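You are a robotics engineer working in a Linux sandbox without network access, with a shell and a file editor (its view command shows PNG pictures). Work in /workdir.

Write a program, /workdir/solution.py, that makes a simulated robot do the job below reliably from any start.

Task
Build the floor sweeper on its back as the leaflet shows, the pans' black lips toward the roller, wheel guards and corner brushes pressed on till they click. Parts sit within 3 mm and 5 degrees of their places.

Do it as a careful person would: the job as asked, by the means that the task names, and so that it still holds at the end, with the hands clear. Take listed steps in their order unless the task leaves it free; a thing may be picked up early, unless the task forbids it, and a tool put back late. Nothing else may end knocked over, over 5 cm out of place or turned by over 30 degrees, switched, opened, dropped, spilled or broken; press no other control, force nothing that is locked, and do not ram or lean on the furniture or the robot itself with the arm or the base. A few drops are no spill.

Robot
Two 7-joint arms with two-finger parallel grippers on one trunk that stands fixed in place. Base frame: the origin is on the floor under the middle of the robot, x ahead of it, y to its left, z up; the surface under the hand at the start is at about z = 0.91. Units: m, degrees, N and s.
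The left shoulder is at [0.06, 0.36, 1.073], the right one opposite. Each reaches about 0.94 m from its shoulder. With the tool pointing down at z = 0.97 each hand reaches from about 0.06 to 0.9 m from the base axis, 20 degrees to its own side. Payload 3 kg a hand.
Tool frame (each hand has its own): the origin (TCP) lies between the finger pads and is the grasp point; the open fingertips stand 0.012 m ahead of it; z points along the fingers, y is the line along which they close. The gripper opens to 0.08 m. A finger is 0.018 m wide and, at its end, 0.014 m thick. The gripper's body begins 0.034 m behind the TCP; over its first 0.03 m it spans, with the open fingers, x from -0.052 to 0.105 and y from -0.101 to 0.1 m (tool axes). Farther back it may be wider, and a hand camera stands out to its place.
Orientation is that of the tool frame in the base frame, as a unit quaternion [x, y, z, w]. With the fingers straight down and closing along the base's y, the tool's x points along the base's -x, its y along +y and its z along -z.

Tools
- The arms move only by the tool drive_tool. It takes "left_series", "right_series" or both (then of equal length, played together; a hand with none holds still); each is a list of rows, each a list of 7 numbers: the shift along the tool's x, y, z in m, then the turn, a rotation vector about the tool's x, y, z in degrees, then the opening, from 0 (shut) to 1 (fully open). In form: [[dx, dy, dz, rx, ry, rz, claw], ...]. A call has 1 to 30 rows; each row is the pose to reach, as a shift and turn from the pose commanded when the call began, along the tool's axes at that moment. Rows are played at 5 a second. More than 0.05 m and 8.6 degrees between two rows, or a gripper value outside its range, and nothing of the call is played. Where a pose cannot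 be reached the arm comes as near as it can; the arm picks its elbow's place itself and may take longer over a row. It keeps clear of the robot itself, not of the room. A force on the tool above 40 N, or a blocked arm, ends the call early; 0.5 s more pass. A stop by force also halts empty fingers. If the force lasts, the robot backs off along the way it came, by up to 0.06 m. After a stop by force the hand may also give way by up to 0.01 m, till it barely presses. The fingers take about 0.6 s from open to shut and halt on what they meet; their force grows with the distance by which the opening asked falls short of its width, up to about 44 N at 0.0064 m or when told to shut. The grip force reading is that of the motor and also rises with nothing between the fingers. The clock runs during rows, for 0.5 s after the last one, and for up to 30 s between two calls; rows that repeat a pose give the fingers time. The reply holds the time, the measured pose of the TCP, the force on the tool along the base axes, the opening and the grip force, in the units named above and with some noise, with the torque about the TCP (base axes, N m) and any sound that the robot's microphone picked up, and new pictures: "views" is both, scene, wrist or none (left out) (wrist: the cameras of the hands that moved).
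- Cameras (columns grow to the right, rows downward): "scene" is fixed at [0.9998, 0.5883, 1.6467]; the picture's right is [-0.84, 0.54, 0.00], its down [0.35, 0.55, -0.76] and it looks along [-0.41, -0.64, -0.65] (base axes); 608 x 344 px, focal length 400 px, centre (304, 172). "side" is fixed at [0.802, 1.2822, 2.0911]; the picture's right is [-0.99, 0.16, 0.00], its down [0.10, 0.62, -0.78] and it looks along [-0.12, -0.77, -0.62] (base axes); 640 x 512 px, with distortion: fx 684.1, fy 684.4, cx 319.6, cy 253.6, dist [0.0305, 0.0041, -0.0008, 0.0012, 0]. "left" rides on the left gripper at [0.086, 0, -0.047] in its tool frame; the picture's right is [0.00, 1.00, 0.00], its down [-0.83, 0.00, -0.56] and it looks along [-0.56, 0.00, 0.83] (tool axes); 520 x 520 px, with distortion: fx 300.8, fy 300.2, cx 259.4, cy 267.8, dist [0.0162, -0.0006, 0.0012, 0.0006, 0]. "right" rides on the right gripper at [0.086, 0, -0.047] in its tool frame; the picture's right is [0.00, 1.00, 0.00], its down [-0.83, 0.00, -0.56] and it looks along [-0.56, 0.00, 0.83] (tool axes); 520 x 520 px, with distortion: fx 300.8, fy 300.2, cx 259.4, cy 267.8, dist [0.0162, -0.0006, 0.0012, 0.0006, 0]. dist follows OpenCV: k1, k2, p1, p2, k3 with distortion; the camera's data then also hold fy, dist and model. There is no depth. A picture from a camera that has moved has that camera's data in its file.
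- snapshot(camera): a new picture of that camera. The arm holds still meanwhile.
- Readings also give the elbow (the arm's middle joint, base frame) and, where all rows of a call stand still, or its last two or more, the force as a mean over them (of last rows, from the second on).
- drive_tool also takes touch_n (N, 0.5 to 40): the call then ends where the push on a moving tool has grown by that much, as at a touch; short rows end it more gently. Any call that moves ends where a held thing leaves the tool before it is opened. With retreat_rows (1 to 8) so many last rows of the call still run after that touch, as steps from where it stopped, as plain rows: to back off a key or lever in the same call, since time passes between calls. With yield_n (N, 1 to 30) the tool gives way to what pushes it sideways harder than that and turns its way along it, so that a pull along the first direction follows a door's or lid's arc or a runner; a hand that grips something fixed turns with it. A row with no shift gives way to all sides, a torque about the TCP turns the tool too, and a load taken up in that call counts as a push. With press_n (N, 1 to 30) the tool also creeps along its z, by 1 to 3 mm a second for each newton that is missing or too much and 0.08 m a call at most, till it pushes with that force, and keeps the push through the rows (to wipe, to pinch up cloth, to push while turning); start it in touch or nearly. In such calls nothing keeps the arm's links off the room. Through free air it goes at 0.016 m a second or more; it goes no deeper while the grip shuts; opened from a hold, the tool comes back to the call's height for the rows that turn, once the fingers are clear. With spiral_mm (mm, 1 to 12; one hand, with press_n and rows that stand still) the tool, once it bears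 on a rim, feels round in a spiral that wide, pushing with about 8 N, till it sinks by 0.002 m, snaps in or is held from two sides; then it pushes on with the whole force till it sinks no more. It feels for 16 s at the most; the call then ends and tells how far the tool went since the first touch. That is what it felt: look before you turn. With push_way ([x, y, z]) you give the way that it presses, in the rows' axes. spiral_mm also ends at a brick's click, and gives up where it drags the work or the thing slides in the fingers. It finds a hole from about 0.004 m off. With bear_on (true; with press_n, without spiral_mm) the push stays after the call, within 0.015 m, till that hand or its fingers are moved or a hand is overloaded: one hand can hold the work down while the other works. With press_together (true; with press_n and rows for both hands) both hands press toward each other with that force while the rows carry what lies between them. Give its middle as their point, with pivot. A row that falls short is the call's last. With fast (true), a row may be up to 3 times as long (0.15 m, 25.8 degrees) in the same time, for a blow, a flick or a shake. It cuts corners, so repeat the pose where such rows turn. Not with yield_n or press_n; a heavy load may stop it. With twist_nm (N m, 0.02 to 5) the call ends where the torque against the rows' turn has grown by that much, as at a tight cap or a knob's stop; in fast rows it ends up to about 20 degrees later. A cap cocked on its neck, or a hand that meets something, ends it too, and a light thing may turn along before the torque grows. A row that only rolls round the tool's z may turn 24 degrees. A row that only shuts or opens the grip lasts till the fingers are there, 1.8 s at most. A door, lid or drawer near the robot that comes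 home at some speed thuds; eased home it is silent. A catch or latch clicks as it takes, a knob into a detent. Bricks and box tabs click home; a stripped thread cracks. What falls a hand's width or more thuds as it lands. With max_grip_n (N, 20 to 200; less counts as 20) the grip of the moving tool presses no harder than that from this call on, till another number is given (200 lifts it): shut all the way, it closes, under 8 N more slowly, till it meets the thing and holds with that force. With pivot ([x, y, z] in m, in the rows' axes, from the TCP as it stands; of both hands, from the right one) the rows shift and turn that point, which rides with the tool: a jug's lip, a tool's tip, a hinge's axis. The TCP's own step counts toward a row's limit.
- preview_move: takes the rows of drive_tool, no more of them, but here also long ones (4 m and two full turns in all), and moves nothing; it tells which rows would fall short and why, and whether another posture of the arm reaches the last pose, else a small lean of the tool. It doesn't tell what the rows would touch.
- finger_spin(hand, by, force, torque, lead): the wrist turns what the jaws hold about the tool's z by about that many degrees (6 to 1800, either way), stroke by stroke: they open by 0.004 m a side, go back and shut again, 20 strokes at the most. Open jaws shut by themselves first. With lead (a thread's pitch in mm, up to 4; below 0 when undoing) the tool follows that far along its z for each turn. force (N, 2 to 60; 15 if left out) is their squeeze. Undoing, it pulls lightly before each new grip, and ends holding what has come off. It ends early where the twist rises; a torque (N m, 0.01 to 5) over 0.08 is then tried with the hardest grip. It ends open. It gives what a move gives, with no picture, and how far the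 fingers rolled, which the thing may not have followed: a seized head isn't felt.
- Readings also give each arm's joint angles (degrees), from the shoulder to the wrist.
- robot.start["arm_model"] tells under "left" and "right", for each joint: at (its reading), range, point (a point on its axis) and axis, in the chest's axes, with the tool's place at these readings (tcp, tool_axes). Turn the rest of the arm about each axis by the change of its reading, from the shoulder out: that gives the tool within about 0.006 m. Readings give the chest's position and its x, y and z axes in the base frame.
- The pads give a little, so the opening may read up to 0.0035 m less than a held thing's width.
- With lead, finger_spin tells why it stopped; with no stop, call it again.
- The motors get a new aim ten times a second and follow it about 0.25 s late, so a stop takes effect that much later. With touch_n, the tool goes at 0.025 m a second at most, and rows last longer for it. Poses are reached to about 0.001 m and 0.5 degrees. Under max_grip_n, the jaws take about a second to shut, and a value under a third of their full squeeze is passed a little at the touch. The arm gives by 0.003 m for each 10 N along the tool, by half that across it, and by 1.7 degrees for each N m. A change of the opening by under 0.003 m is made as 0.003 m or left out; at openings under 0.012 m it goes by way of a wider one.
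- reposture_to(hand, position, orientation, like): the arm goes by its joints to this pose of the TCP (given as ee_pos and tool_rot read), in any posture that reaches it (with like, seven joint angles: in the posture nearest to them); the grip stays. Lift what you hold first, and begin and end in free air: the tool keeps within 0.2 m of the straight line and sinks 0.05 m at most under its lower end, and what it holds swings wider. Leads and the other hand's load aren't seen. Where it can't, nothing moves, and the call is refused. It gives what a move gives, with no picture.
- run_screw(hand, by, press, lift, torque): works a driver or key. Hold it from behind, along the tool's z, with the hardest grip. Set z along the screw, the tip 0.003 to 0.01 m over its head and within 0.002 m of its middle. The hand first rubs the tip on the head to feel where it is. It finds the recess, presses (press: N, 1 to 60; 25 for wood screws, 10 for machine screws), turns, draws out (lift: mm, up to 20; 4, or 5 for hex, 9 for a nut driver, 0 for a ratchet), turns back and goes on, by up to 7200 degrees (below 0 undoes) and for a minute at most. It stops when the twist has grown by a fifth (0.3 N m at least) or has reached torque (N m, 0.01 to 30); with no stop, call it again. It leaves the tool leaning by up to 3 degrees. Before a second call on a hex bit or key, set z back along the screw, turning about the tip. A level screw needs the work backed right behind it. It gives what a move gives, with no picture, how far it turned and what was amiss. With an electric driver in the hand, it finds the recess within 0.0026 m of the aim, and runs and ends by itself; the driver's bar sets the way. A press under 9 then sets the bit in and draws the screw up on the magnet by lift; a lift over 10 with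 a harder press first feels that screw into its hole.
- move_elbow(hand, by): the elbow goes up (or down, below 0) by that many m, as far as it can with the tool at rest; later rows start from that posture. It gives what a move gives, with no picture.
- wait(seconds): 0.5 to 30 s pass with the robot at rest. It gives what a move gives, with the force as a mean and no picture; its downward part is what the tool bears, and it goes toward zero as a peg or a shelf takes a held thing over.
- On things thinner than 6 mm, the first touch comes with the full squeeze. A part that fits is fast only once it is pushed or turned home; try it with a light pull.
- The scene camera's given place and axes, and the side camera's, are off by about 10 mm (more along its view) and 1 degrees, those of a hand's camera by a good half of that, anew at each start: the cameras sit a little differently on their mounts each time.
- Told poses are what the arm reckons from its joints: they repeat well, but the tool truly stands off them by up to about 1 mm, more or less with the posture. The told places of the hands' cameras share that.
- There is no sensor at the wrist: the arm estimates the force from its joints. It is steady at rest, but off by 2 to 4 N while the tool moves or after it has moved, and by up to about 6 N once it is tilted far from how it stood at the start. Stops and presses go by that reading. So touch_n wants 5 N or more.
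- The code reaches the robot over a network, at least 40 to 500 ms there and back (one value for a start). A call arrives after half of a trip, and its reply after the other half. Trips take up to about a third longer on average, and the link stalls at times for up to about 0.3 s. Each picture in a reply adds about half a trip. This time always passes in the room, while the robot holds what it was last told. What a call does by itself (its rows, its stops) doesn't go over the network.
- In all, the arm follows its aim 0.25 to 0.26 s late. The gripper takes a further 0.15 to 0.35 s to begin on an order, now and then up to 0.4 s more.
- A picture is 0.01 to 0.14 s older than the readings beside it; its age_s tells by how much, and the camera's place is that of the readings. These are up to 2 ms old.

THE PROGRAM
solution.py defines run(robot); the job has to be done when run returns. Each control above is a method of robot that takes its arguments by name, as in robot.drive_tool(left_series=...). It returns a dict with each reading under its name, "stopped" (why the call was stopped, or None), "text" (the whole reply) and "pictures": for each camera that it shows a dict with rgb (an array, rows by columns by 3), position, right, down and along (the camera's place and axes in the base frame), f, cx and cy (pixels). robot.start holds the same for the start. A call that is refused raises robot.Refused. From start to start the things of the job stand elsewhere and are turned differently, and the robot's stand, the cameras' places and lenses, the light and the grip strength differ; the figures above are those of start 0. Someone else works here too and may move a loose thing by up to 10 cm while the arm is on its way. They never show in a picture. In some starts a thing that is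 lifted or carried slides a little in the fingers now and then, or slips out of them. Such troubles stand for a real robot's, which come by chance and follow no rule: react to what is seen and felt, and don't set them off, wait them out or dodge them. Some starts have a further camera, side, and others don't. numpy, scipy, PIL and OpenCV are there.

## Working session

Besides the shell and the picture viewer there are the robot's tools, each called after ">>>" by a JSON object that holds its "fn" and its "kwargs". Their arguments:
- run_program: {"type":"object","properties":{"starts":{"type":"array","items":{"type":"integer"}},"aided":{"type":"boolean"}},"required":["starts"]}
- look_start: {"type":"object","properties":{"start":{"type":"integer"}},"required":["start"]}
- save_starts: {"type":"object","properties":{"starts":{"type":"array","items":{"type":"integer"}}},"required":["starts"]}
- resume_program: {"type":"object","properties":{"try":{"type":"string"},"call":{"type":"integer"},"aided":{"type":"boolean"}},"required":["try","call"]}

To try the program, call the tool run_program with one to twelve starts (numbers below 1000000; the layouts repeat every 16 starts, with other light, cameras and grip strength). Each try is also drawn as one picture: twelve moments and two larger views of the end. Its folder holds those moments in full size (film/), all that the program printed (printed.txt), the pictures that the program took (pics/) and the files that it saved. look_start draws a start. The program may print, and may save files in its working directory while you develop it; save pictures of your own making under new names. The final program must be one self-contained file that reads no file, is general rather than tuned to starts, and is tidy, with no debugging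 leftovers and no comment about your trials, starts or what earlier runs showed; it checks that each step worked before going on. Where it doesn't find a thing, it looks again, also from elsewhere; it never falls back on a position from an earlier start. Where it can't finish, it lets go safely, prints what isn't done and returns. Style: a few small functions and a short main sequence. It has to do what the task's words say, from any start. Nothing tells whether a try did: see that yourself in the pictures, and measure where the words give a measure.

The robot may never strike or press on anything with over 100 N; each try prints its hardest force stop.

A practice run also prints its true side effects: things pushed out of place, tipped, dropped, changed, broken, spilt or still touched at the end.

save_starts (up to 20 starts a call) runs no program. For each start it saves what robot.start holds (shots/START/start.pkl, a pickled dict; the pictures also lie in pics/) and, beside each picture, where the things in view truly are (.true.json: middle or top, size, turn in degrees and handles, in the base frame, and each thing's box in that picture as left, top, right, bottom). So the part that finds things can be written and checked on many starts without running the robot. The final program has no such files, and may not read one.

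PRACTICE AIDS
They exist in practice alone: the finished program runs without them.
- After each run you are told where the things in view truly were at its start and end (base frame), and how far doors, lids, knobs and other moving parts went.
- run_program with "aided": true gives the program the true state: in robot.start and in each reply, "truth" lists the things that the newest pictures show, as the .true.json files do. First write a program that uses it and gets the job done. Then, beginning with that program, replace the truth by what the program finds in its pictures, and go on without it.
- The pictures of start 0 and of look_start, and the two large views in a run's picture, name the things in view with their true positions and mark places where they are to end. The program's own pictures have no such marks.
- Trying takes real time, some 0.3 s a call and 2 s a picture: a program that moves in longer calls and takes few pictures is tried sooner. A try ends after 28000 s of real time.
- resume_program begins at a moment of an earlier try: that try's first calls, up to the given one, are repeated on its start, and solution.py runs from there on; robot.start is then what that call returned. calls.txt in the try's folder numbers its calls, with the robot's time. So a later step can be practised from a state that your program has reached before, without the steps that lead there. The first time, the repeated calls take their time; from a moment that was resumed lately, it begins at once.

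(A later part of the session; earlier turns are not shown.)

```bash
cd /workdir; cat src/a_geom.py src/b_vision.py
```

```text
"""Builds the floor sweeper: comb, roller, pans, wheels, wheel guards and corner brushes.

Poses are 4 x 4 matrices in the base frame. Shapes are written in mm, all else is in m.
Parts are found by their colours and then measured by fitting their shapes to the edges
that a hand camera sees: on the counter, again in the fingers, and at last in their places.
"""
import functools
import itertools
from collections import Counter, namedtuple
from dataclasses import dataclass, field

import cv2
import numpy as np
from scipy.ndimage import uniform_filter1d
from scipy.optimize import least_squares, linear_sum_assignment
from scipy.spatial import ConvexHull
from scipy.spatial.transform import Rotation

MM = 0.001
COUNTER_Z = 0.91


# ---------------------------------------------------------------- poses

def shift(x=0.0, y=0.0, z=0.0):
    pose = np.eye(4)
    pose[:3, 3] = x, y, z
    return pose


def turn(x=0.0, y=0.0, z=0.0):
    """The turn by a rotation vector in degrees."""
    pose = np.eye(4)
    pose[:3, :3] = cv2.Rodrigues(np.radians([x, y, z]))[0]
    return pose


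def from_steps(steps):
    """The pose for a shift in m and a rotation vector in degrees."""
    return shift(*steps[:3]) @ turn(*steps[3:])


def to_steps(pose):
    return np.r_[pose[:3, 3], Rotation.from_matrix(pose[:3, :3]).as_rotvec(degrees=True)]


def inverse(pose):
    return np.linalg.inv(pose)


def moved(pose, points):
    return np.asarray(points) @ pose[:3, :3].T + pose[:3, 3]


def at(pose):
    return pose[:3, 3]


def heading(vector):
    return np.degrees(np.arctan2(vector[1], vector[0]))


def apart(a, b):
    return np.linalg.norm(at(a) - at(b))


def unit(vectors):
    return vectors / np.maximum(np.linalg.norm(vectors, axis=-1, keepdims=True), 1e-12)


def first(entry):
    return entry[0]


def ramp(values, low, high):
    return np.clip((values - low) / (high - low), 0, 1)


# ---------------------------------------------------------------- shapes

class Solid:
    """A convex piece of one material, with points along its edges."""

    def __init__(self, corners_mm, material):
        self.material = material
        self.corners = np.array(corners_mm, float) * MM
        hull = ConvexHull(self.corners)
        self.planes = np.unique(hull.equations.round(6), axis=0)
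        self.middle = self.corners.mean(0)
        self.radius = np.linalg.norm(self.corners - self.middle, axis=1).max()
        self.edges = np.vstack([self._edge_points(hull, a, b) for a in range(len(hull.simplices))
                                for b in hull.neighbors[a] if a < b
                                and hull.equations[a, :3] @ hull.equations[b, :3] < 0.9999])

    def _edge_points(self, hull, a, b):
        """Rows of: point, direction of the edge, and the normals of its two faces."""
        start, end = self.corners[np.intersect1d(hull.simplices[a], hull.simplices[b])]
        count = int(np.clip(np.linalg.norm(end - start) / (2.5 * MM), 1, 40))
        points = start + np.outer((np.arange(count) + 0.5) / count, end - start)
        rest = np.r_[unit(end - start), hull.equations[a, :3], hull.equations[b, :3]]
        return np.c_[points, np.tile(rest, (count, 1))]

    def entry(self, eye, rays):
        """How far along each unit ray the solid begins; infinite where the ray misses it."""
        reach = np.full(len(rays), np.inf)
        way = self.middle - eye
        near = way @ way - (rays @ way) ** 2 < self.radius ** 2
        if near.any():
            slope = rays[near] @ self.planes[:, :3].T
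            meet = -(self.planes[:, :3] @ eye + self.planes[:, 3]) / np.where(slope == 0, 1e-12, slope)
            enters = np.where(slope < 0, meet, -np.inf).max(1)
            leaves = np.where(slope >= 0, meet, np.inf).min(1)
            reach[near] = np.where((enters < leaves) & (enters > 0), enters, np.inf)
        return reach

    def top(self, pose, x, y):
        """The highest z of the solid, set at a pose, over places x, y; minus infinity beside it."""
        a, b, c, d = (self.planes @ inverse(pose)).T
        z = -(np.multiply.outer(x, a) + np.multiply.outer(y, b) + d) / np.where(abs(c) < 1e-6, 1e-6, c)
        upper = z[..., c > -1e-6].min(-1)
        return np.where(upper >= z[..., c <= -1e-6].max(-1), upper, -np.inf)


def box(x, y, z, material):
    """A box; a single number for a side stands for that far either way."""
    spans = [(-span, span) if np.isscalar(span) else span for span in (x, y, z)]
    return Solid(list(itertools.product(*spans)), material)


def lathe(axis, rings, material, middle=(0, 0, 0), sides=32):
    """A round piece about the axis 0, 1 or 2, from rings of (place along it, radius)."""
    angles = np.linspace(0, 2 * np.pi, sides, endpoint=False)
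    corners = [(radius * np.cos(a), radius * np.sin(a), place) for place, radius in rings for a in angles]
    return Solid(np.roll(corners, axis + 1, axis=1) + middle, material)


def mirrored(solids, axis):
    """The solids, and their mirror images across the axis."""
    flip = np.where(np.arange(3) == axis, -1, 1)
    return solids + [Solid(solid.corners / MM * flip, solid.material) for solid in solids]


def pin(x, y, foot):
    """A polished pin, whose side mirrors the red round it."""
    return [lathe(2, [(foot, 3.9), (foot + 8, 3.9)], "red", (x, y, 0), 12),
            lathe(2, [(foot + 8, 4), (foot + 9.4, 3)], "pin", (x, y, 0), 16)]


def housing_shape():
    quarter = [box((86, 90), (4.5, 53.5), (28, 40), "red"), box((86, 90), (62.5, 88), (28, 40), "red"),
               box((121, 125), (62.5, 88), (28, 40), "red"), box((62, 86), (7, 9), (4, 9), "red"),
               box((93, 117), (92, 115), (29, 32), "red"),
               lathe(2, [(29, 12), (32, 12)], "red", (105, 115, 0), 24), *pin(105, 115, 32)]
    side = [box((86, 90), 88, (4, 28), "red"), box((121, 125), 88, (4, 28), "red"),
            box((121, 125), 53.5, (28, 40), "red"), box((96, 121), 10, (4, 40), "red"), *pin(105.5, 0, 40)]
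    end = [box(125, (88, 92), (4, 40), "red"), box(86, (26, 29), (4, 13), "red"),
           box(119, (92, 96), (11, 24), "plain")]
    return [box(125, 92, (0, 4), "red"), *mirrored(mirrored(quarter, 1) + side, 0), *mirrored(end, 1)]


def guard_shape():
    return [*mirrored([box((10, 23.5), 92, (0, 4), "black")], 0), *mirrored([box(10, (83, 92), (0, 4), "black")], 1),
            box(10, 33.3, (0, 4), "black"), box(14, 16.5, (4, 14), "black")]


def pan_shape():
    return [box(85, 28.5, (34, 36), "grey"), *mirrored([box((83, 85), 28.5, (0, 34), "grey")], 0),
            box(83, (26.5, 28.5), (0, 34), "grey"), box(83, (-24, 26.5), (0, 2), "plain"),
            box(21, 3.5, (36, 47.5), "grey"), box(77.5, (-28.6, -21.5), (33.9, 36.2), "black")]


def wheel_shape():
    return [lathe(1, [(-7, 22.5), (-5.5, 24), (5.5, 24), (7, 22.5)], "tyre"),
            lathe(1, [(-7.1, 18), (7.1, 18)], "hub"),
            lathe(1, [(-15, 4.5), (-12.5, 7), (12.5, 7), (15, 4.5)], "hub", sides=16),
            lathe(1, [(-19, 3.5), (19, 3.5)], "pin", sides=16)]


def roller_shape():
    end = [lathe(0, [(74, 10.5), (79, 10.5)], "wood", sides=24), lathe(0, [(79, 4), (92.5, 4)], "vague", sides=12),
           lathe(0, [(92.5, 3.9), (94, 3.9)], "steel", sides=64)]
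    return [lathe(0, [(-76.5, 21), (76.5, 21)], "black"), *mirrored(end, 0)]


LEAFLET_LEAN = 0.5
SHAPES = {
    "housing": housing_shape(),
    "comb": [box(85, 6, (0, 4.5), "yellow"),
             Solid([(x, side * y, z) for x in (-83.7, 83.7) for y, z in ((6, 4.5), (3.8, 9)) for side in (1, -1)], "yellow")],
    "roller": roller_shape(),
    "cradle": [box(94, 26.5, (0, 5), "wood"), *mirrored([box((85, 92), 16, (5, 27), "wood"),
               *mirrored([box((85, 92), (4.5, 16), (27, 34), "wood")], 1)], 0)],
    "pan": pan_shape(),
    "wheel": wheel_shape(),
    "rack": [box(145, 26, (0, 5), "wood"), *mirrored([box(140, (15.5, 21.5), (5, 28), "wood"), *mirrored(
        [box((42.5, 109.5), (15.5, 21.5), (28, 35), "wood"), box((118.5, 140), (15.5, 21.5), (28, 35), "wood")], 0),
        box(33.5, (15.5, 21.5), (28, 35), "wood")], 1)],
    "guard": guard_shape(),
    "brush": [lathe(2, [(0, 11.5), (1.5, 13), (9.5, 13)], "blue", sides=72), lathe(2, [(9.5, 11.2), (21, 18), (23, 9)], "bristle")],
    "leaflet": [Solid([(x, y, z) for x in (-216, 216) for y, z in ((0, 0), (270 * LEAFLET_LEAN, 270), (170, 0))], "plain"),
                box(600, (175, 300), (0, 500), "plain")],
    "bottle": [lathe(2, [(0, 40), (170, 40)], "plain", sides=12)],
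}


# ---------------------------------------------------------------- pictures

# Mixes of red, green and blue that are higher on a material than beside it.
SIGNATURES = {"red": (1, -1, 0), "yellow": (0, 1, -1), "blue": (-1, 0, 1), "wood": (1, 0, -1),
              "black": (-0.33, -0.33, -0.33), "bristle": (-0.2, -0.2, -0.6)}
# The same for one material in front of another.
PAIR_SIGNATURES = {("pin", "red"): (-1, 1, 0), ("tyre", "red"): (-1, 1, 0), ("hub", "red"): (-1, 1, 0),
                   ("steel", "red"): (-1, 1, 0), ("grey", "red"): (-1, 1, 0), ("black", "red"): (-1, 0.3, 0),
                   ("yellow", "red"): (-0.5, 1, -0.5), ("wood", "red"): (-0.6, 1, -0.2), ("bristle", "red"): (-1, 1, 0),
                   ("black", "wood"): (-1, 0, 0.3), ("bristle", "black"): (0.33, 0.33, 0.33),
                   ("tyre", "wood"): (-1, 0, 1), ("pin", "wood"): (-1, 0, 1), ("steel", "wood"): (-1, 0, 1),
                   ("hub", "tyre"): (1, 0, -0.5), ("tyre", "hub"): (-1, 0, 0.5), ("bristle", "blue"): (1, 0, -1),
                   ("grey", "black"): (0.33, 0.33, 0.33), ("tyre", "black"): (0.33, 0.33, 0.33)}
UNSURE = {"grey", "tyre", "hub", "steel"}

# Edges in a shape's own frame: points on them, their ways along and outward, and their signatures.
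Outline = namedtuple("Outline", "points along outward signatures")
Fit = namedtuple("Fit", "pose score")


def camera_pose(picture):
    pose = shift(*picture["position"])
    pose[:3, :3] = Rotation.from_matrix(np.column_stack([picture[k] for k in ("right", "down", "along")])).as_matrix()
    return pose


def blurred(image, width):
    return cv2.GaussianBlur(image, (0, 0), width)


def balanced(rgb):
    """The picture, scaled so that the counter is a neutral grey of about 1."""
    image = rgb.astype(np.float32)
    pixels = image[::4, ::4].reshape(-1, 3)
    pixels = pixels[(np.ptp(pixels, axis=1) < 0.3 * pixels.max(1)) & (pixels.max(1) < 250)]
    bright = pixels[pixels.sum(1) >= np.percentile(pixels.sum(1), 70)]
    return image / np.median(bright, axis=0)


class View:
    """A picture with its camera. For a hand camera, tool is the hand's pose and blind what hides things."""

    def __init__(self, picture, camera, tool=None, blind=()):
        self.picture, self.camera, self.tool, self.blind = picture, camera, tool, list(blind)
        self.focal = np.array([picture["f"], picture.get("fy", picture["f"])])
        self.centre = np.array([picture["cx"], picture["cy"]])
        self.dist = np.array(picture.get("dist", np.zeros(5)))
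        self.image = blurred(balanced(picture["rgb"]), 0.8)
        self.size = np.array(self.image.shape[1::-1])

    def clear(self):
        """A map of where the fingers hide nothing."""
        clear = np.ones(self.image.shape[:2], np.uint8)
        for solids, pose in self.blind:
            for solid in solids:
                cv2.fillConvexPoly(clear, cv2.convexHull(self.project(moved(pose, solid.corners))[0].astype(np.int32)), 0)
        return clear

    def project(self, points):
        """The pixels of points, and which of them lie in the picture."""
        local = moved(inverse(self.camera), points)
        x, y = np.moveaxis(np.clip(local[..., :2] / np.maximum(local[..., 2:], 0.005), -3, 3), -1, 0)
        k1, k2, p1, p2, k3 = self.dist
        rr = x * x + y * y
        bulge = 1 + rr * (k1 + rr * (k2 + rr * k3))
        pixels = self.centre + self.focal * np.stack([x * bulge + 2 * p1 * x * y + p2 * (rr + 2 * x * x),
                                                      y * bulge + 2 * p2 * x * y + p1 * (rr + 2 * y * y)], -1)
        return pixels, (local[..., 2] > 0.01) & (rr < 3) & ((pixels > 5) & (pixels < self.size - 6)).all(-1)


def sample(image, pixels):
    return cv2.remap(image, pixels.astype(np.float32), None, cv2.INTER_LINEAR, borderMode=cv2.BORDER_REPLICATE)


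def first_hits(eye, points, things):
    """For rays from the eye through points: the distance and the material of what they meet first."""
    reach, material = np.full(len(points), np.inf), np.full(len(points), "", object)
    for solids, pose in things:
        local_eye, rays = moved(inverse(pose), eye), unit(points - eye) @ pose[:3, :3]
        for solid in solids:
            entry = solid.entry(local_eye, rays)
            material[entry < reach] = solid.material
            reach = np.minimum(reach, entry)
    return reach, material


def signature(front, behind):
    """The colour mix that falls across an edge, then 1 if it may as well rise; None if there is no edge."""
    if (front, behind) in PAIR_SIGNATURES:
        return (*PAIR_SIGNATURES[front, behind], 0)
    if front in SIGNATURES and front != behind:
        return (*SIGNATURES[front], 0)
    if front in UNSURE:
        return 0.33, 0.33, 0.33, 1
    return None


def outline(view, solids, pose, others):
    """The edges of a shape that the view should show."""
    edges = np.vstack([solid.edges for solid in solids])
    front = np.repeat([solid.material for solid in solids], [len(solid.edges) for solid in solids])
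    points, along, normal_a, normal_b = np.split(edges, 4, axis=1)
    sight = points - moved(inverse(pose), at(view.camera))
    faces_a, faces_b = (normal_a * sight).sum(1) < 0, (normal_b * sight).sum(1) < 0
    crease = faces_a & faces_b & (((normal_a * normal_b).sum(1) < 0.1) & (front == "grey"))
    keep = ((faces_a != faces_b) | crease) & view.project(moved(pose, points))[1]
    points, along, sight, front, crease = points[keep], along[keep], sight[keep], front[keep], crease[keep]
    outward = unit(np.cross(along, sight))
    outward *= np.sign((outward * (normal_a + normal_b)[keep]).sum(1))[:, None]
    distance = np.linalg.norm(sight, axis=1)
    beside = points + outward * (1.5 * distance / view.focal[0])[:, None]
    reach, material = first_hits(at(view.camera), moved(pose, np.r_[points, beside]),
                                 [(solids, pose), *others, *view.blind])
    (reach_on, reach_beside), behind = np.split(reach, 2), material[len(points):]
    signatures = [signature(a, b) for a, b in zip(front, behind)]
    flush = (front == behind) & ~crease & (reach_beside < distance + 3 * MM)
    keep = (reach_on > distance - 0.7 * MM) & (reach_beside > distance - 4 * MM) & (behind != "vague") & ~flush
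    keep &= np.array([s is not None for s in signatures], bool)
    return Outline(points[keep], along[keep], outward[keep], np.array([s for s, k in zip(signatures, keep) if k]).reshape(-1, 4))


def in_picture(view, edges, pose):
    """The pixels of edges at a pose, and the ways along them and out across them."""
    pixels, ahead, beside = (view.project(moved(pose, edges.points + way * 0.1 * MM))[0] for way in (0, edges.along, edges.outward))
    along = unit(ahead - pixels)
    across = along[:, ::-1] * [1, -1]
    return pixels, along, across * np.sign((across * (beside - pixels)).sum(1))[:, None]


def contrast(inner, outer, signatures):
    """How far the colour falls from inside an edge to outside it, in the way that is expected there."""
    fall = ((inner - outer) * signatures[..., :3]).sum(-1)
    return np.where(signatures[..., 3] > 0, abs(fall), fall)


def differ(inner, outer, signatures):
    """How surely the broad colours on the two sides of edges differ as expected, and not by shading alone."""
    mix = signatures[..., :3] - signatures[..., :3].mean(-1, keepdims=True)
    a, b = ((colour * mix).sum(-1) / (colour.sum(-1) + 0.3) for colour in (inner, outer))
    hue = ramp((a - b + 0.015) / (np.maximum(abs(a), abs(b)) + 0.015), 0.3, 0.5)
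    return hue * ramp(contrast(inner, outer, signatures) / (inner + outer + 0.3).mean(-1), 0, 0.02)


def share(found, edges):
    """The share of the edges that were found, where those along y weigh as much as all others."""
    weights = np.c_[edges.along[:, 1] ** 2, 1 - edges.along[:, 1] ** 2]
    return np.sqrt(((found @ weights + 0.15) / (weights.sum(0) + 0.5)).prod(-1))


def find_edges(view, edges, pose, window):
    """Looks across each expected edge: the pixel found, the way across it, and how clear it is."""
    pixels, along, across = in_picture(view, edges, pose)
    steps = np.arange(-window - 7, window + 8)
    line = pixels[:, None] + steps[None, :, None] * across[:, None]
    colours = sum(sample(view.image, line + k * along[:, None]) for k in (-1.5, 0, 1.5)) / 3
    broad, signatures = uniform_filter1d(colours, 5, axis=1), edges.signatures[:, None]
    fall = contrast(colours[:, 5:-7], colours[:, 7:-5], signatures)
    clarity = fall[:, 1:-1] / (colours[:, 7:-7].mean(2) + 0.15)
    clarity = np.clip(clarity, 0, 0.4) * (fall[:, 1:-1] >= np.maximum(fall[:, :-2], fall[:, 2:]))
    real = differ(broad[:, 3:-11], broad[:, 11:-3], signatures)
    rows, best = np.arange(len(pixels)), (real * np.sqrt(clarity) * np.exp(-(steps[7:-7] / (window + 1)) ** 2)).argmax(1)
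    before, top, after = fall[rows, best], fall[rows, best + 1], fall[rows, best + 2]
    offset = best - window + np.clip(0.5 * (before - after) / np.minimum(before - 2 * top + after, -1e-6), -1, 1)
    return pixels + offset[:, None] * across, across, (real * ramp(clarity, 0.02, 0.08))[rows, best]


def fit(view, solids, guess, doubt, others=(), windows=(12, 8, 5, 3, 2)):
    """Fits a shape to the view's edges. Doubt is the guess's, in mm and degrees along its own axes."""
    pose, doubt = guess, np.r_[np.array(doubt[:3]) * MM, doubt[3:]]
    for window in windows:
        edges = outline(view, solids, pose, others)
        if len(edges.points) < 8:
            return Fit(guess, 0.0)
        found, across, clarity = find_edges(view, edges, pose, window)
        for scale in (window, window / 2, window / 4, window / 4):
            relative = inverse(view.camera) @ pose
            local = moved(relative, edges.points)
            miss = ((found - view.project(moved(pose, edges.points))[0]) * across).sum(1)
            pull = np.c_[across, -(across * local[:, :2]).sum(1) / local[:, 2]] * view.focal[0] / local[:, 2:]
            pull = pull @ relative[:3, :3]
            slopes = np.c_[pull, np.radians(np.cross(edges.points, pull))]
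            weight = clarity / (1 + (miss / scale) ** 2) ** 2 / (1 + scale)
            normal = slopes.T @ (slopes * weight[:, None]) + np.diag(doubt ** -2)
            back = to_steps(inverse(pose) @ guess) / doubt ** 2
            pose = pose @ from_steps(np.linalg.solve(normal, slopes.T @ (weight * miss) + back))
    return Fit(pose, share(clarity * (abs(miss) < 1.5), edges))


def grid(x=(0,), y=(0,), z=(0,), roll=(0,), pitch=(0,), yaw=(0,)):
    """All poses that these shifts in mm and turns in degrees combine to."""
    steps = np.array(list(itertools.product(x, y, z, roll, pitch, yaw)), float)
    poses = np.tile(np.eye(4), (len(steps), 1, 1))
    poses[:, :3, :3], poses[:, :3, 3] = Rotation.from_rotvec(steps[:, 3:], degrees=True).as_matrix(), steps[:, :3] * MM
    return poses


def hunt(view, solids, guess, trials, doubt, others=(), count=3):
    """Fits a shape from a guess, and from those trial poses round it at which the view shows most of its edges."""
    fits, edges = [fit(view, solids, guess, doubt, others, (8, 5, 3, 2))], outline(view, solids, guess, others)
    if len(edges.points) < 8:
        return fits[0]
    edges = Outline(*(rows[::len(rows) // 150 + 1] for rows in edges))
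    across = in_picture(view, edges, guess)[2]

    def rate(poses):
        pixels, inside = view.project(edges.points @ poses[:, :3, :3].swapaxes(1, 2) + poses[:, None, :3, 3])
        inner, outer = (sample(view.image, pixels + side * across) for side in (-3, 3))
        clarity = ramp(contrast(inner, outer, edges.signatures) / (inner + outer + 0.3).mean(2), 0.015, 0.06)
        return share(inside * clarity * differ(inner, outer, edges.signatures), edges), (pixels * across).sum(2)

    merits, offsets = map(np.concatenate, zip(*(rate(trials[k:k + 100]) for k in range(0, len(trials), 100))))
    for _ in range(count):
        best = merits.argmax()
        fits.append(fit(view, solids, trials[best], doubt, others, (6, 4, 3, 2)))
        merits[((offsets - offsets[best]) ** 2).mean(1) < 16] = 0
    return max(fits, key=lambda found: found.score)
```

```bash
cd /workdir; cat src/c_search.py src/d_arm.py src/e_plan.py
```

```text
# ---------------------------------------------------------------- finding things

# A mark: a clue shows at this height on these patches (x, y, length, width) and not on those; in mm.
Mark = namedtuple("Mark", "clue height on off")


def rim(length, width, gap=3, band=6):
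    """Four patches round a rectangle."""
    return [*[(0, s * (width + band + 2 * gap) / 2, length, band) for s in (1, -1)],
            *[(s * (length + band + 2 * gap) / 2, 0, band, width) for s in (1, -1)]]


def corners_of(x, y, length, width):
    return [(a * x, b * y, length, width) for a in (1, -1) for b in (1, -1)]


MARKS = {
    "bottle": [Mark("green", 20, [(0, 0, 50, 50)], []), Mark("green", 100, [(0, 0, 50, 50)], [])],
    "housing": [Mark("red", 30, [(0, 0, 250, 184)], rim(250, 184, 8, 25)),
                Mark("red", 33, corners_of(105, 112, 22, 26), corners_of(60, 120, 40, 20) + corners_of(150, 80, 24, 40))],
    "comb": [Mark("yellow", 6, [(0, 0, 168, 10)], rim(170, 12, 4, 8))],
    "roller": [Mark("dark", 30, [(0, 0, 156, 38)], rim(160, 50, 8, 10))],
    "rack": [Mark("wood", 25, [(0, 19, 280, 8), (0, -19, 280, 8)], rim(290, 56, 10, 10))],
    "cradle": [Mark("wood", 8, [(87, 0, 14, 52), (-87, 0, 14, 52), (0, 24, 160, 6), (0, -24, 160, 6)], rim(188, 54, 8, 10)),
               Mark("dark", 30, [(0, 0, 156, 38)], rim(160, 50, 8, 10))],
    "guard": [Mark("dark", 3, [(17, 0, 10, 180), (-17, 0, 10, 180), (0, 0, 24, 60)], rim(47, 184)),
              Mark("dark", 3, [(0, 0, 44, 60), (0, 88, 44, 6), (0, -88, 44, 6)], [(0, 58, 14, 42), (0, -58, 14, 42)])],
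    "pan": [Mark("dark", 36, [(0, 0, 154, 4)], [(0, 13, 160, 10), (0, -13, 160, 10), (88, 0, 10, 14), (-88, 0, 10, 14)])],
    "brush": [Mark("blue", 6, [(0, 0, 26, 26)], rim(34, 34, 4, 6)), Mark("tuft", 22, [(0, 0, 26, 26)], rim(40, 40, 4, 6))],
}


def clue_in(view, clue):
    """A map from 0 to 1 of a colour or texture that gives things away."""
    red, green, blue = cv2.split(view.image)
    total = red + green + blue + 0.1
    warm = np.minimum(red - blue, green - blue) / total
    if clue == "green":
        return ramp((green - np.maximum(red, blue)) / total, 0.05, 0.12)
    if clue == "red":
        return ramp(np.minimum(red - green, red - 2 * green + blue) / total, 0.02, 0.08)
    if clue == "yellow":
        return ramp(warm, 0.15, 0.23)
    if clue == "wood":
        return ramp(warm, 0.035, 0.07) * ramp((red - green) / total, 0.01, 0.04) * (warm < 0.22)
    if clue == "blue":
        return ramp((blue - red) / total, 0.06, 0.14)
    light = cv2.blur(cv2.dilate(cv2.blur(total, (5, 5)), np.ones((61, 61), np.uint8)), (61, 61))
    if clue == "dark":
        colour = np.maximum.reduce([abs(red - green), abs(green - blue), abs(blue - red)]) / (total + 0.3)
        return (1 - ramp(total / light, 0.3, 0.55)) * (1 - ramp(colour, 0.07, 0.14))
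    if clue == "tuft":
        rough = blurred(abs(total - blurred(total, 2)), 3) / light
        return ramp(1 - total / light, 0.15, 0.35) * ramp(rough, 0.004, 0.015)
    return np.clip((blurred(total, 1.5) - blurred(total, 5)) / light, -0.05, 0.05) * view.clear


def clue_map(views, clue, points):
    """A clue at points in the room, as the mean over the views that show them; near views count more."""
    total, weights = 0.0, 1e-9
    for view in views:
        pixels, inside = view.project(points)
        weight = inside * sample(view.clear, pixels) / ((points - at(view.camera)) ** 2).sum(-1) ** 2
        total, weights = total + weight * sample(clue_in(view, clue), pixels), weights + weight
    return (total / weights).astype(np.float32)


def stencil(patches, yaw, cell):
    """A kernel that takes the mean over turned patches."""
    half = int(max((np.hypot(abs(x) + a / 2, abs(y) + b / 2) for x, y, a, b in patches), default=0) * MM / cell) + 1
    kernel = np.zeros((2 * half + 1, 2 * half + 1), np.uint8)
    for x, y, length, width in patches:
        corners = [(x + a * length / 2, y + b * width / 2, 0) for a, b in ((1, 1), (1, -1), (-1, -1), (-1, 1))]
        pixels = moved(turn(z=yaw), corners)[:, :2] * MM / cell + half
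        cv2.fillConvexPoly(kernel, (pixels * 16).round().astype(np.int32), 1, shift=4)
    return kernel.astype(np.float32) / max(kernel.sum(), 1)


def search(views, marks, frame, size, yaws, count, cell=2.5 * MM):
    """The likeliest places of a thing on the counter round a frame, best first, as (merit, pose)."""
    xs, ys = (np.arange(-half, half, cell) for half in size)
    ground = np.stack([*np.meshgrid(xs, ys), np.zeros((len(ys), len(xs)))], -1)
    maps = {key: clue_map(views, key[0], moved(frame, ground + (0, 0, key[1] * MM))) for key in {m[:2] for m in marks}}
    merits = np.ones((len(yaws), len(ys), len(xs)), np.float32)
    for merit, yaw in zip(merits, yaws):
        for mark in marks:
            on, off = (cv2.filter2D(maps[mark[:2]], -1, stencil(patches, yaw, cell), borderType=cv2.BORDER_CONSTANT)
                       for patches in (mark.on, mark.off))
            merit *= np.maximum(on - off, 0) ** (1 / len(marks))
    found, best = [], merits.max(0)
    for _ in range(count):
        row, column = np.unravel_index(best.argmax(), best.shape)
        yaw = yaws[merits[:, row, column].argmax()]
        found.append((best[row, column], frame @ shift(xs[column], ys[row]) @ turn(z=yaw)))
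        cv2.circle(best, (int(column), int(row)), int(0.025 / cell), 0, -1)
    return found


def find_leaflet(views, housing, cell=5 * MM):
    """The leaflet leans behind the housing, on the plane where its print agrees between the views."""
    xs, heights = np.meshgrid(np.arange(-0.6, 0.6, cell), np.arange(0, 0.25, cell))
    sheet = np.stack([xs, heights * LEAFLET_LEAN, heights], -1)
    columns, found = abs(np.subtract.outer(np.arange(-0.21, 0.2101, cell), (-0.136, 0, 0.136))).min(1) < 0.041, []
    prints = [clue_in(view, "print") for view in views]
    for y, yaw in itertools.product(np.arange(0.13, 0.42, cell), range(-8, 9, 2)):
        foot = housing @ shift(y=y) @ turn(z=yaw)
        seen = [view.project(moved(foot, sheet)) for view in views]
        layers = np.array([sample(image, pixels) * inside for image, (pixels, inside) in zip(prints, seen)])
        agreement = np.convolve((layers.sum(0) ** 2 - (layers ** 2).sum(0)).sum(0), columns, "same")
        found.append((agreement.max(), foot @ shift(x=xs[0, agreement.argmax()])))
    return max(found, key=first)[1]


# ---------------------------------------------------------------- arms

DOWN = turn(y=180)
OPEN = 0.08
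STRETCH = 0.7185  # from shoulder to wrist
HAND = [Solid([(a * x, b * y, z) for x, y, z in ((15, 93, -34.5), (18, 98, -37), (19, 101, -43), (22, 102, -70), (32, 100, -110))
               for a in (1, -1) for b in (1, -1)], "vague"),
        box((-52, -20), 17, (-80, -42), "vague"), box((70, 107), 16, (-84, -47), "vague")]


@functools.cache
def fingers(width, margin=0.0):
    """The two fingers at an opening, in the tool's frame."""
    inner = width / MM / 2
    rings = [(12 + margin, 9, 14), (-5, 9, 14.5), (-20, 11, 22), (-36, 11, 25)]
    return mirrored([Solid([(side * (half + margin), y, z) for z, half, thick in pair for side in (1, -1)
                            for y in (inner - margin, inner + thick + margin)], "vague")
                     for pair in itertools.pairwise(rings)], 1)


def skin(solids):
    """Points on the edges of solids, and on their faces toward z."""
    x, y = np.mgrid[-110:110:7, -110:110:7].reshape(2, -1) * MM
    points = np.vstack([rows for s in solids for rows in (s.corners, s.edges[::2, :3], np.c_[x, y, s.top(np.eye(4), x, y)])])
    return points[np.isfinite(points[:, 2])]


@functools.cache
def jaws_skin(width):
    return skin(fingers(width))


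HAND_SKIN = skin(HAND)


def stance(point, yaw, lean=(0, 0, 0)):
    """A tool's pose: a yaw, 0 with the camera toward -x, then a lean from straight down as a rotation vector."""
    return shift(*point) @ turn(z=yaw) @ turn(*lean) @ DOWN


def yaw_and_lean(pose):
    axis = np.cross([0, 0, -1], pose[:3, 2])
    lean = unit(axis) * np.degrees(np.arctan2(np.linalg.norm(axis), -pose[2, 2]))
    yaw = heading((turn(*-lean) @ pose @ DOWN)[:3, 0])
    return yaw, moved(turn(z=-yaw), lean)


class Arm:
    def __init__(self, robot, side):
        self.robot, self.side = robot, side
        self.outward = 1 if side == "left" else -1
        self.shoulder = np.add(robot.start["chest position"], robot.start["arm_model"][side]["point"][1])
        self.read(robot.start)
        self.aim, self.opening, self.heard = self.pose, OPEN, ""
        self.told_mount = inverse(self.pose) @ camera_pose(robot.start["pictures"][side])
        self.mount = self.told_mount
        self.load, self.held, self.origin = None, None, None

    def read(self, reply):
        self.pose = shift(*reply[self.side + "_ee_pos"])
        self.pose[:3, :3] = Rotation.from_quat(reply[self.side + "_tool_rot"]).as_matrix()
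        self.width = reply[self.side + "_width"]
        self.reply = reply

    def holds(self):
        return self.load is not None and 0.6 < self.width / (KINDS[self.load.kind].width * MM) < 1.4

    def body(self):
        """Points on the hand and on what it holds, in the tool's frame."""
        load = [moved(self.held, solid.edges[:, :3]) for solid in SHAPES[self.load.kind]] if self.load else []
        return np.vstack([HAND_SKIN, jaws_skin(round(self.width, 3)), *load])

    def wrist(self, poses):
        """For poses: the wrist's distance from the shoulder, and the last joint's angle from its middle."""
        x, y, z = np.einsum("...ij,...i->j...", poses[..., :3, :3], poses[..., :3, 3] - self.shoulder)
        return np.hypot(np.hypot(x, y) - 0.088, z - 0.207), (heading((-x, -y)) - 180 + 45 * self.outward) % 360 - 180

    def reaches(self, poses):
        distance, twist = self.wrist(poses)
        return (0.235 < distance) & (distance < STRETCH) & (abs(twist) < 154)

    def drawn_to(self, pose, nearest=0.0):
        """The pose, shifted level toward or away from the shoulder as far as the arm's length asks."""
        outward = unit((at(pose) - self.shoulder) * (1, 1, 0))
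        for _ in range(4):
            distance = self.wrist(pose)[0]
            pose = shift(*outward * (np.clip(distance, nearest, STRETCH - 0.2 * MM) - distance)) @ pose
        return pose

    def between(self, start, goal, pace):
        """Poses along the straight way to the goal, turning the way that the last joint allows."""
        (yaw_a, lean_a), (yaw_b, lean_b) = yaw_and_lean(start), yaw_and_lean(goal)
        swing = heading(at(goal) - self.shoulder) - heading(at(start) - self.shoulder)
        rough = self.wrist(goal)[1] - self.wrist(start)[1] + swing
        spin = rough + (yaw_b - yaw_a - rough + 180) % 360 - 180
        count = int(max(apart(start, goal) / pace, (abs(spin) + np.linalg.norm(lean_b - lean_a)) / 7.5)) + 1
        return [stance(at(start) + k * (at(goal) - at(start)), yaw_a + k * spin, lean_a + k * (lean_b - lean_a))
                for k in np.arange(1, count + 1) / count]

    def path(self, *poses, pace=0.04):
        return [pose for a, b in itertools.pairwise(poses) for pose in self.between(a, b, pace)]

    def play(self, poses, **options):
        """Drives through poses, a row for each. Returns why it did not get to the end, or None."""
        patience = 0 if "press_n" in options else 2
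        while poses:
            origin, batch, poses = inverse(self.aim), self.between(self.aim, poses[0], 0.045) + poses[1:22], poses[22:]
            rows = [[*to_steps(origin @ pose).tolist(), self.opening / OPEN] for pose in batch]
            self.read(self.robot.drive_tool(**{self.side + "_series": rows}, **options))
            self.heard += str(self.reply.get("heard", ""))
            miss = to_steps(inverse(batch[-1]) @ self.pose)
            off = max(np.linalg.norm(miss[:3]) / (1.5 * MM), np.linalg.norm(miss[3:]))
            stopped = self.reply["stopped"]
            # Rows count from the commanded pose, which is not told; it lies between the asked and the measured one.
            self.aim = self.pose if stopped or off > 1 else batch[-1] @ from_steps(0.4 * miss)
            if stopped or off > 3 and not patience:
                return stopped or "it fell short"
            if off > 3:
                note("short", from_steps(miss))
                poses, patience = batch[-1:] + poses, patience - 1
        return None

    def move(self, *goals, pace=0.04, **options):
        return self.play(self.path(self.aim, *goals, pace=pace), **options)

    def press(self, force, rows=10, **options):
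        """Pushes straight down with a force."""
        return self.play([self.aim] * rows, press_n=force, push_way=(-self.aim[2, :3]).tolist(), **options)

    def grip(self, opening):
        self.opening = opening
        self.play([self.aim] * 2)

    def view(self, picture):
        margin = 8 if self.mount is self.told_mount else 1.5
        tool = camera_pose(picture) @ inverse(self.told_mount)
        return View(picture, tool @ self.mount, tool, [(fingers(round(self.width, 3), margin), tool)])

    def look(self):
        view = self.view(self.robot.snapshot(camera=self.side)["pictures"][self.side])
        if self.load:
            self.load.pose = view.tool @ self.held
        return view

    def parked(self):
        bearing = 70 * self.outward
        return stance(self.shoulder + moved(turn(z=bearing), (0.32, 0, 0.02)), bearing)


# ---------------------------------------------------------------- the parts and how to hold them

class Trouble(Exception):
    """A step went wrong in a way that calls for a new look and a new try."""


@dataclass(eq=False)
class Thing:
    """Something on the counter; seat is its pose in the housing's frame once it is built in."""
    kind: str
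    pose: np.ndarray
    seat: np.ndarray = None
    clicked: bool = False
    tried: list = field(default_factory=list)  # the arms that have gone for it, with the tool's pose


class Relief:
    """How high things stand on the counter round the housing, on a millimetre grid."""

    def __init__(self, housing, things):
        self.to_grid = shift(0.75, 0.5) @ turn(z=-heading(housing[:3, 0])) @ shift(*-at(housing)[:2], -COUNTER_Z)
        heights = np.zeros((1100, 1500), np.float32)
        for solids, pose in things:
            for solid in solids:
                cells = np.clip(moved(self.to_grid @ pose, solid.corners)[:, 1::-1] / MM, 0, np.subtract(heights.shape, 1))
                area = tuple(slice(int(low), int(high) + 1) for low, high in zip(cells.min(0), cells.max(0)))
                y, x = np.mgrid[area] * MM
                heights[area] = np.maximum(heights[area], solid.top(self.to_grid @ pose, x, y))
        self.swollen = [cv2.dilate(heights, cv2.getStructuringElement(cv2.MORPH_ELLIPSE, (n, n))) for n in (3, 11)]

    def room(self, pose, points):
        """How far points at a pose are above everything, if that were 1 mm wider, and if it were 5 mm wider."""
        x, y, z = moved(self.to_grid @ pose, points).T
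        rows, columns = np.clip(y / MM + 0.5, 0, 1099).astype(int), np.clip(x / MM + 0.5, 0, 1499).astype(int)
        return [(z - heights[rows, columns]).min() for heights in self.swollen]


def seats(xs, ys, z, yaw=0):
    return [shift(x * MM, y * MM, z * MM) @ turn(z=yaw) for x in xs for y in ys]


def up_to(limit, step):
    return np.arange(-limit, limit + step / 2, step)


ENDS = (turn(z=0), turn(z=180))


@dataclass
class Kind:
    """How a kind of part is held and where it goes; in mm and degrees in its own frame."""
    seats: list  # its places in the housing's frame
    depth: float  # how far above its seat it can first meet the housing
    perch: float  # how far above its seat it stays at the least if it has missed the way in
    ends: tuple  # two points of it that tell whether it is down
    width: float  # what the fingers close on, along its y
    tips: float  # how low the fingertips may go
    twins: tuple = ENDS  # turns that leave it looking the same
    offsets: tuple = (0,)  # places along its x where it may be held
    leans: tuple = (0,)  # turns of the tool about its y
    rolls: tuple = (0,)  # turns of the tool about its x, which the closing fingers make it follow
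    clicks: bool = False


LONG = ((-85, 0, 0), (85, 0, 0))
KINDS = {
    "comb": Kind(seats([0], [0], 4), 36, 3.5, LONG, 11.5, 1.5, ENDS, up_to(80, 10), up_to(40, 5), up_to(12, 2)),
    "roller": Kind(seats([0], [0], 34.5), 10, 7.5, LONG, 41.5, -8, ENDS, up_to(60, 15), up_to(40, 5), up_to(42, 1)),
    "pan": Kind(seats([0], [58.5], 4) + seats([0], [-58.5], 4, 180), 36, 5, LONG, 7.5, 37.5,
                ENDS[:1], up_to(10, 10), up_to(30, 5), up_to(6, 3)),
    "wheel": Kind(seats([-105.5, 105.5], [58, -58], 32, 90), 15, 6.5, ((0, -17, 0), (0, 17, 0)), 14, 10,
                  tuple(end @ turn(y=a) for end in ENDS for a in up_to(30, 15))),
    "guard": Kind(seats([-105.5, 105.5], [0], 40), 16, 6.5, ((0, -40, 0), (0, 40, 0)), 32.5, 5.5, leans=up_to(20, 10), clicks=True),
    "brush": Kind(seats([-105, 105], [115, -115], 32), 9, 6.5, ((0, 0, 0), (0, 0, 0)), 35, 8.5,
                  tuple(turn(z=a) for a in range(0, 360, 15)), leans=up_to(30, 10), clicks=True),
}
LEDGES = seats([-105.5, 105.5], [30, -30], 40)  # where the comb can lie across the walls for a new grip
SPARE = 7 * MM
HOVER = 55 * MM

# A plan takes a part as if it were turned by twin, with the tool at grasp in that frame, to a target in the
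# housing's frame. With a skew, the closing fingers only swing the part round by that angle.
Plan = namedtuple("Plan", "cost arm part twin grasp target skew")
NO_PLAN = Plan(np.inf, None, None, None, None, None, 0)


def opening_for(kind, skew=0):
    return round(KINDS[kind].width * MM + SPARE + abs(skew) * 0.5 * MM, 3)


def about(point, rotation):
    return shift(*point) @ rotation @ shift(*-np.array(point))


@functools.cache
def grasps(kind):
    """The ways to hold a part, as (cost, the tool's pose in the part's frame), the plainest first."""
    spec, ways = KINDS[kind], []
    for offset, lean, end, higher in itertools.product(spec.offsets, spec.leans, ENDS, (0, 1.5, 3, 4.5)):
        pose = turn(y=lean) @ end @ DOWN
        height = spec.tips + higher - moved(pose, [(-9, 0, 12), (9, 0, 12)])[:, 2].min()
        ways.append((abs(offset) / 20 + abs(lean) / 10 + higher ** 2 / 6, shift(offset * MM, 0, height * MM) @ pose))
    return sorted(ways, key=first)


@functools.cache
def ways_round(kind, offset, skew):
    """The turns of a part that the fingers may take it as having, and their costs."""
    spec, is_round = KINDS[kind], kind == "roller"
    point = (offset, 0, 0 if is_round else (spec.tips + 4) * MM)
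    turns = [twin @ about(point, turn(z=skew) @ turn(x=roll)) for twin in spec.twins for roll in spec.rolls]
    return np.array(turns), np.tile(np.abs(spec.rolls) / (20 if is_round else 4), len(spec.twins))


def hazard(pose, jaws, relief):
    """How near the hand comes to things at a pose and on its way there; infinite if it would meet them."""
    hand, wide_hand = np.min([relief.room(pose @ shift(z=-back), HAND_SKIN) for back in (0, 0.02, HOVER)], axis=0)
    tips, wide_tips = relief.room(pose, jaws) if hand > 0.7 * MM else (0, 0)
    return 8 * MM / hand + (wide_hand < 0) + 0.5 * (wide_tips < 0) if tips > 0.7 * MM else np.inf


def easiest(arm, poses, costs, limit, jaws, relief):
    """Of some poses with their costs, the least awkward one that stays under a limit, as (cost, index)."""
    distance, twist = arm.wrist(poses)
    costs = costs + (twist / 150) ** 2 + 3 * (1 + poses[:, 2, 2]) + ramp(distance, 0.7, 0.72)
    costs += 3 * ~arm.reaches(shift(z=HOVER) @ poses)
    costs[~(arm.reaches(poses) & arm.reaches(poses @ shift(z=-0.01)))] = np.inf
    best = np.inf, 0
    for index in np.argsort(costs):
        if costs[index] >= min(best[0], limit):
            break
        best = min(best, (costs[index] + hazard(poses[index], jaws, relief), index))
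    return best


def plan(bench, part, targets, relief, skew=0):
    """The best arm and grasp to take a part from where it lies to one of the targets."""
    best, jaws = NO_PLAN, jaws_skin(opening_for(part.kind, skew))
    places = np.array([target @ twin for target in targets for twin in KINDS[part.kind].twins])
    for (cost, grasp), arm in itertools.product(grasps(part.kind), bench.arms):
        turns, costs = ways_round(part.kind, grasp[0, 3], skew)
        cost += 0.7 * (arm is not bench.active)
        if cost < best.cost:
            poses = part.pose @ turns @ grasp
            again = sum(abs(poses - pose).max((1, 2)) < 0.3 for hand, pose in part.tried if hand is arm)
            cost, take = easiest(arm, poses, cost + costs + 1.5 * again, best.cost, jaws, relief)
        if cost < best.cost:
            cost, place = easiest(arm, bench.housing.pose @ places @ grasp, cost, best.cost, jaws, relief)
        if cost < best.cost:
            best = Plan(cost, arm, part, turns[take], grasp, places[place], skew)
    return best


def free_seats(bench, kind):
    taken = [part.seat for part in bench.all(kind) if part.seat is not None]
    return [seat for seat in KINDS[kind].seats if all(apart(seat, other) > 0.01 for other in taken)]


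def choose(bench, kind):
    """The next move for a kind of part: straight to a seat, else by way of a ledge or a swing."""
    loose = [(part, bench.relief(part)) for part in bench.all(kind) if part.seat is None]
    if not loose:
        raise Trouble(f"no {kind} is to be seen")
    ways = [[plan(bench, part, [seat], relief) for seat in free_seats(bench, kind)] for part, relief in loose]
    rows, columns = linear_sum_assignment([[min(way.cost, 100) for way in row] for row in ways])
    best = min((ways[row][column] for row, column in zip(rows, columns)), key=first)
    for (part, relief), skews in itertools.product(loose, ((0,), (15, -15), (10, -10, 20, -20))):
        if best is NO_PLAN:
            targets = LEDGES if kind == "comb" else free_seats(bench, kind)
            best = min((plan(bench, part, targets, relief, skew) for skew in skews), key=first)
    if best is NO_PLAN:
        raise Trouble(f"no hand gets at the {kind}")
    return best
```

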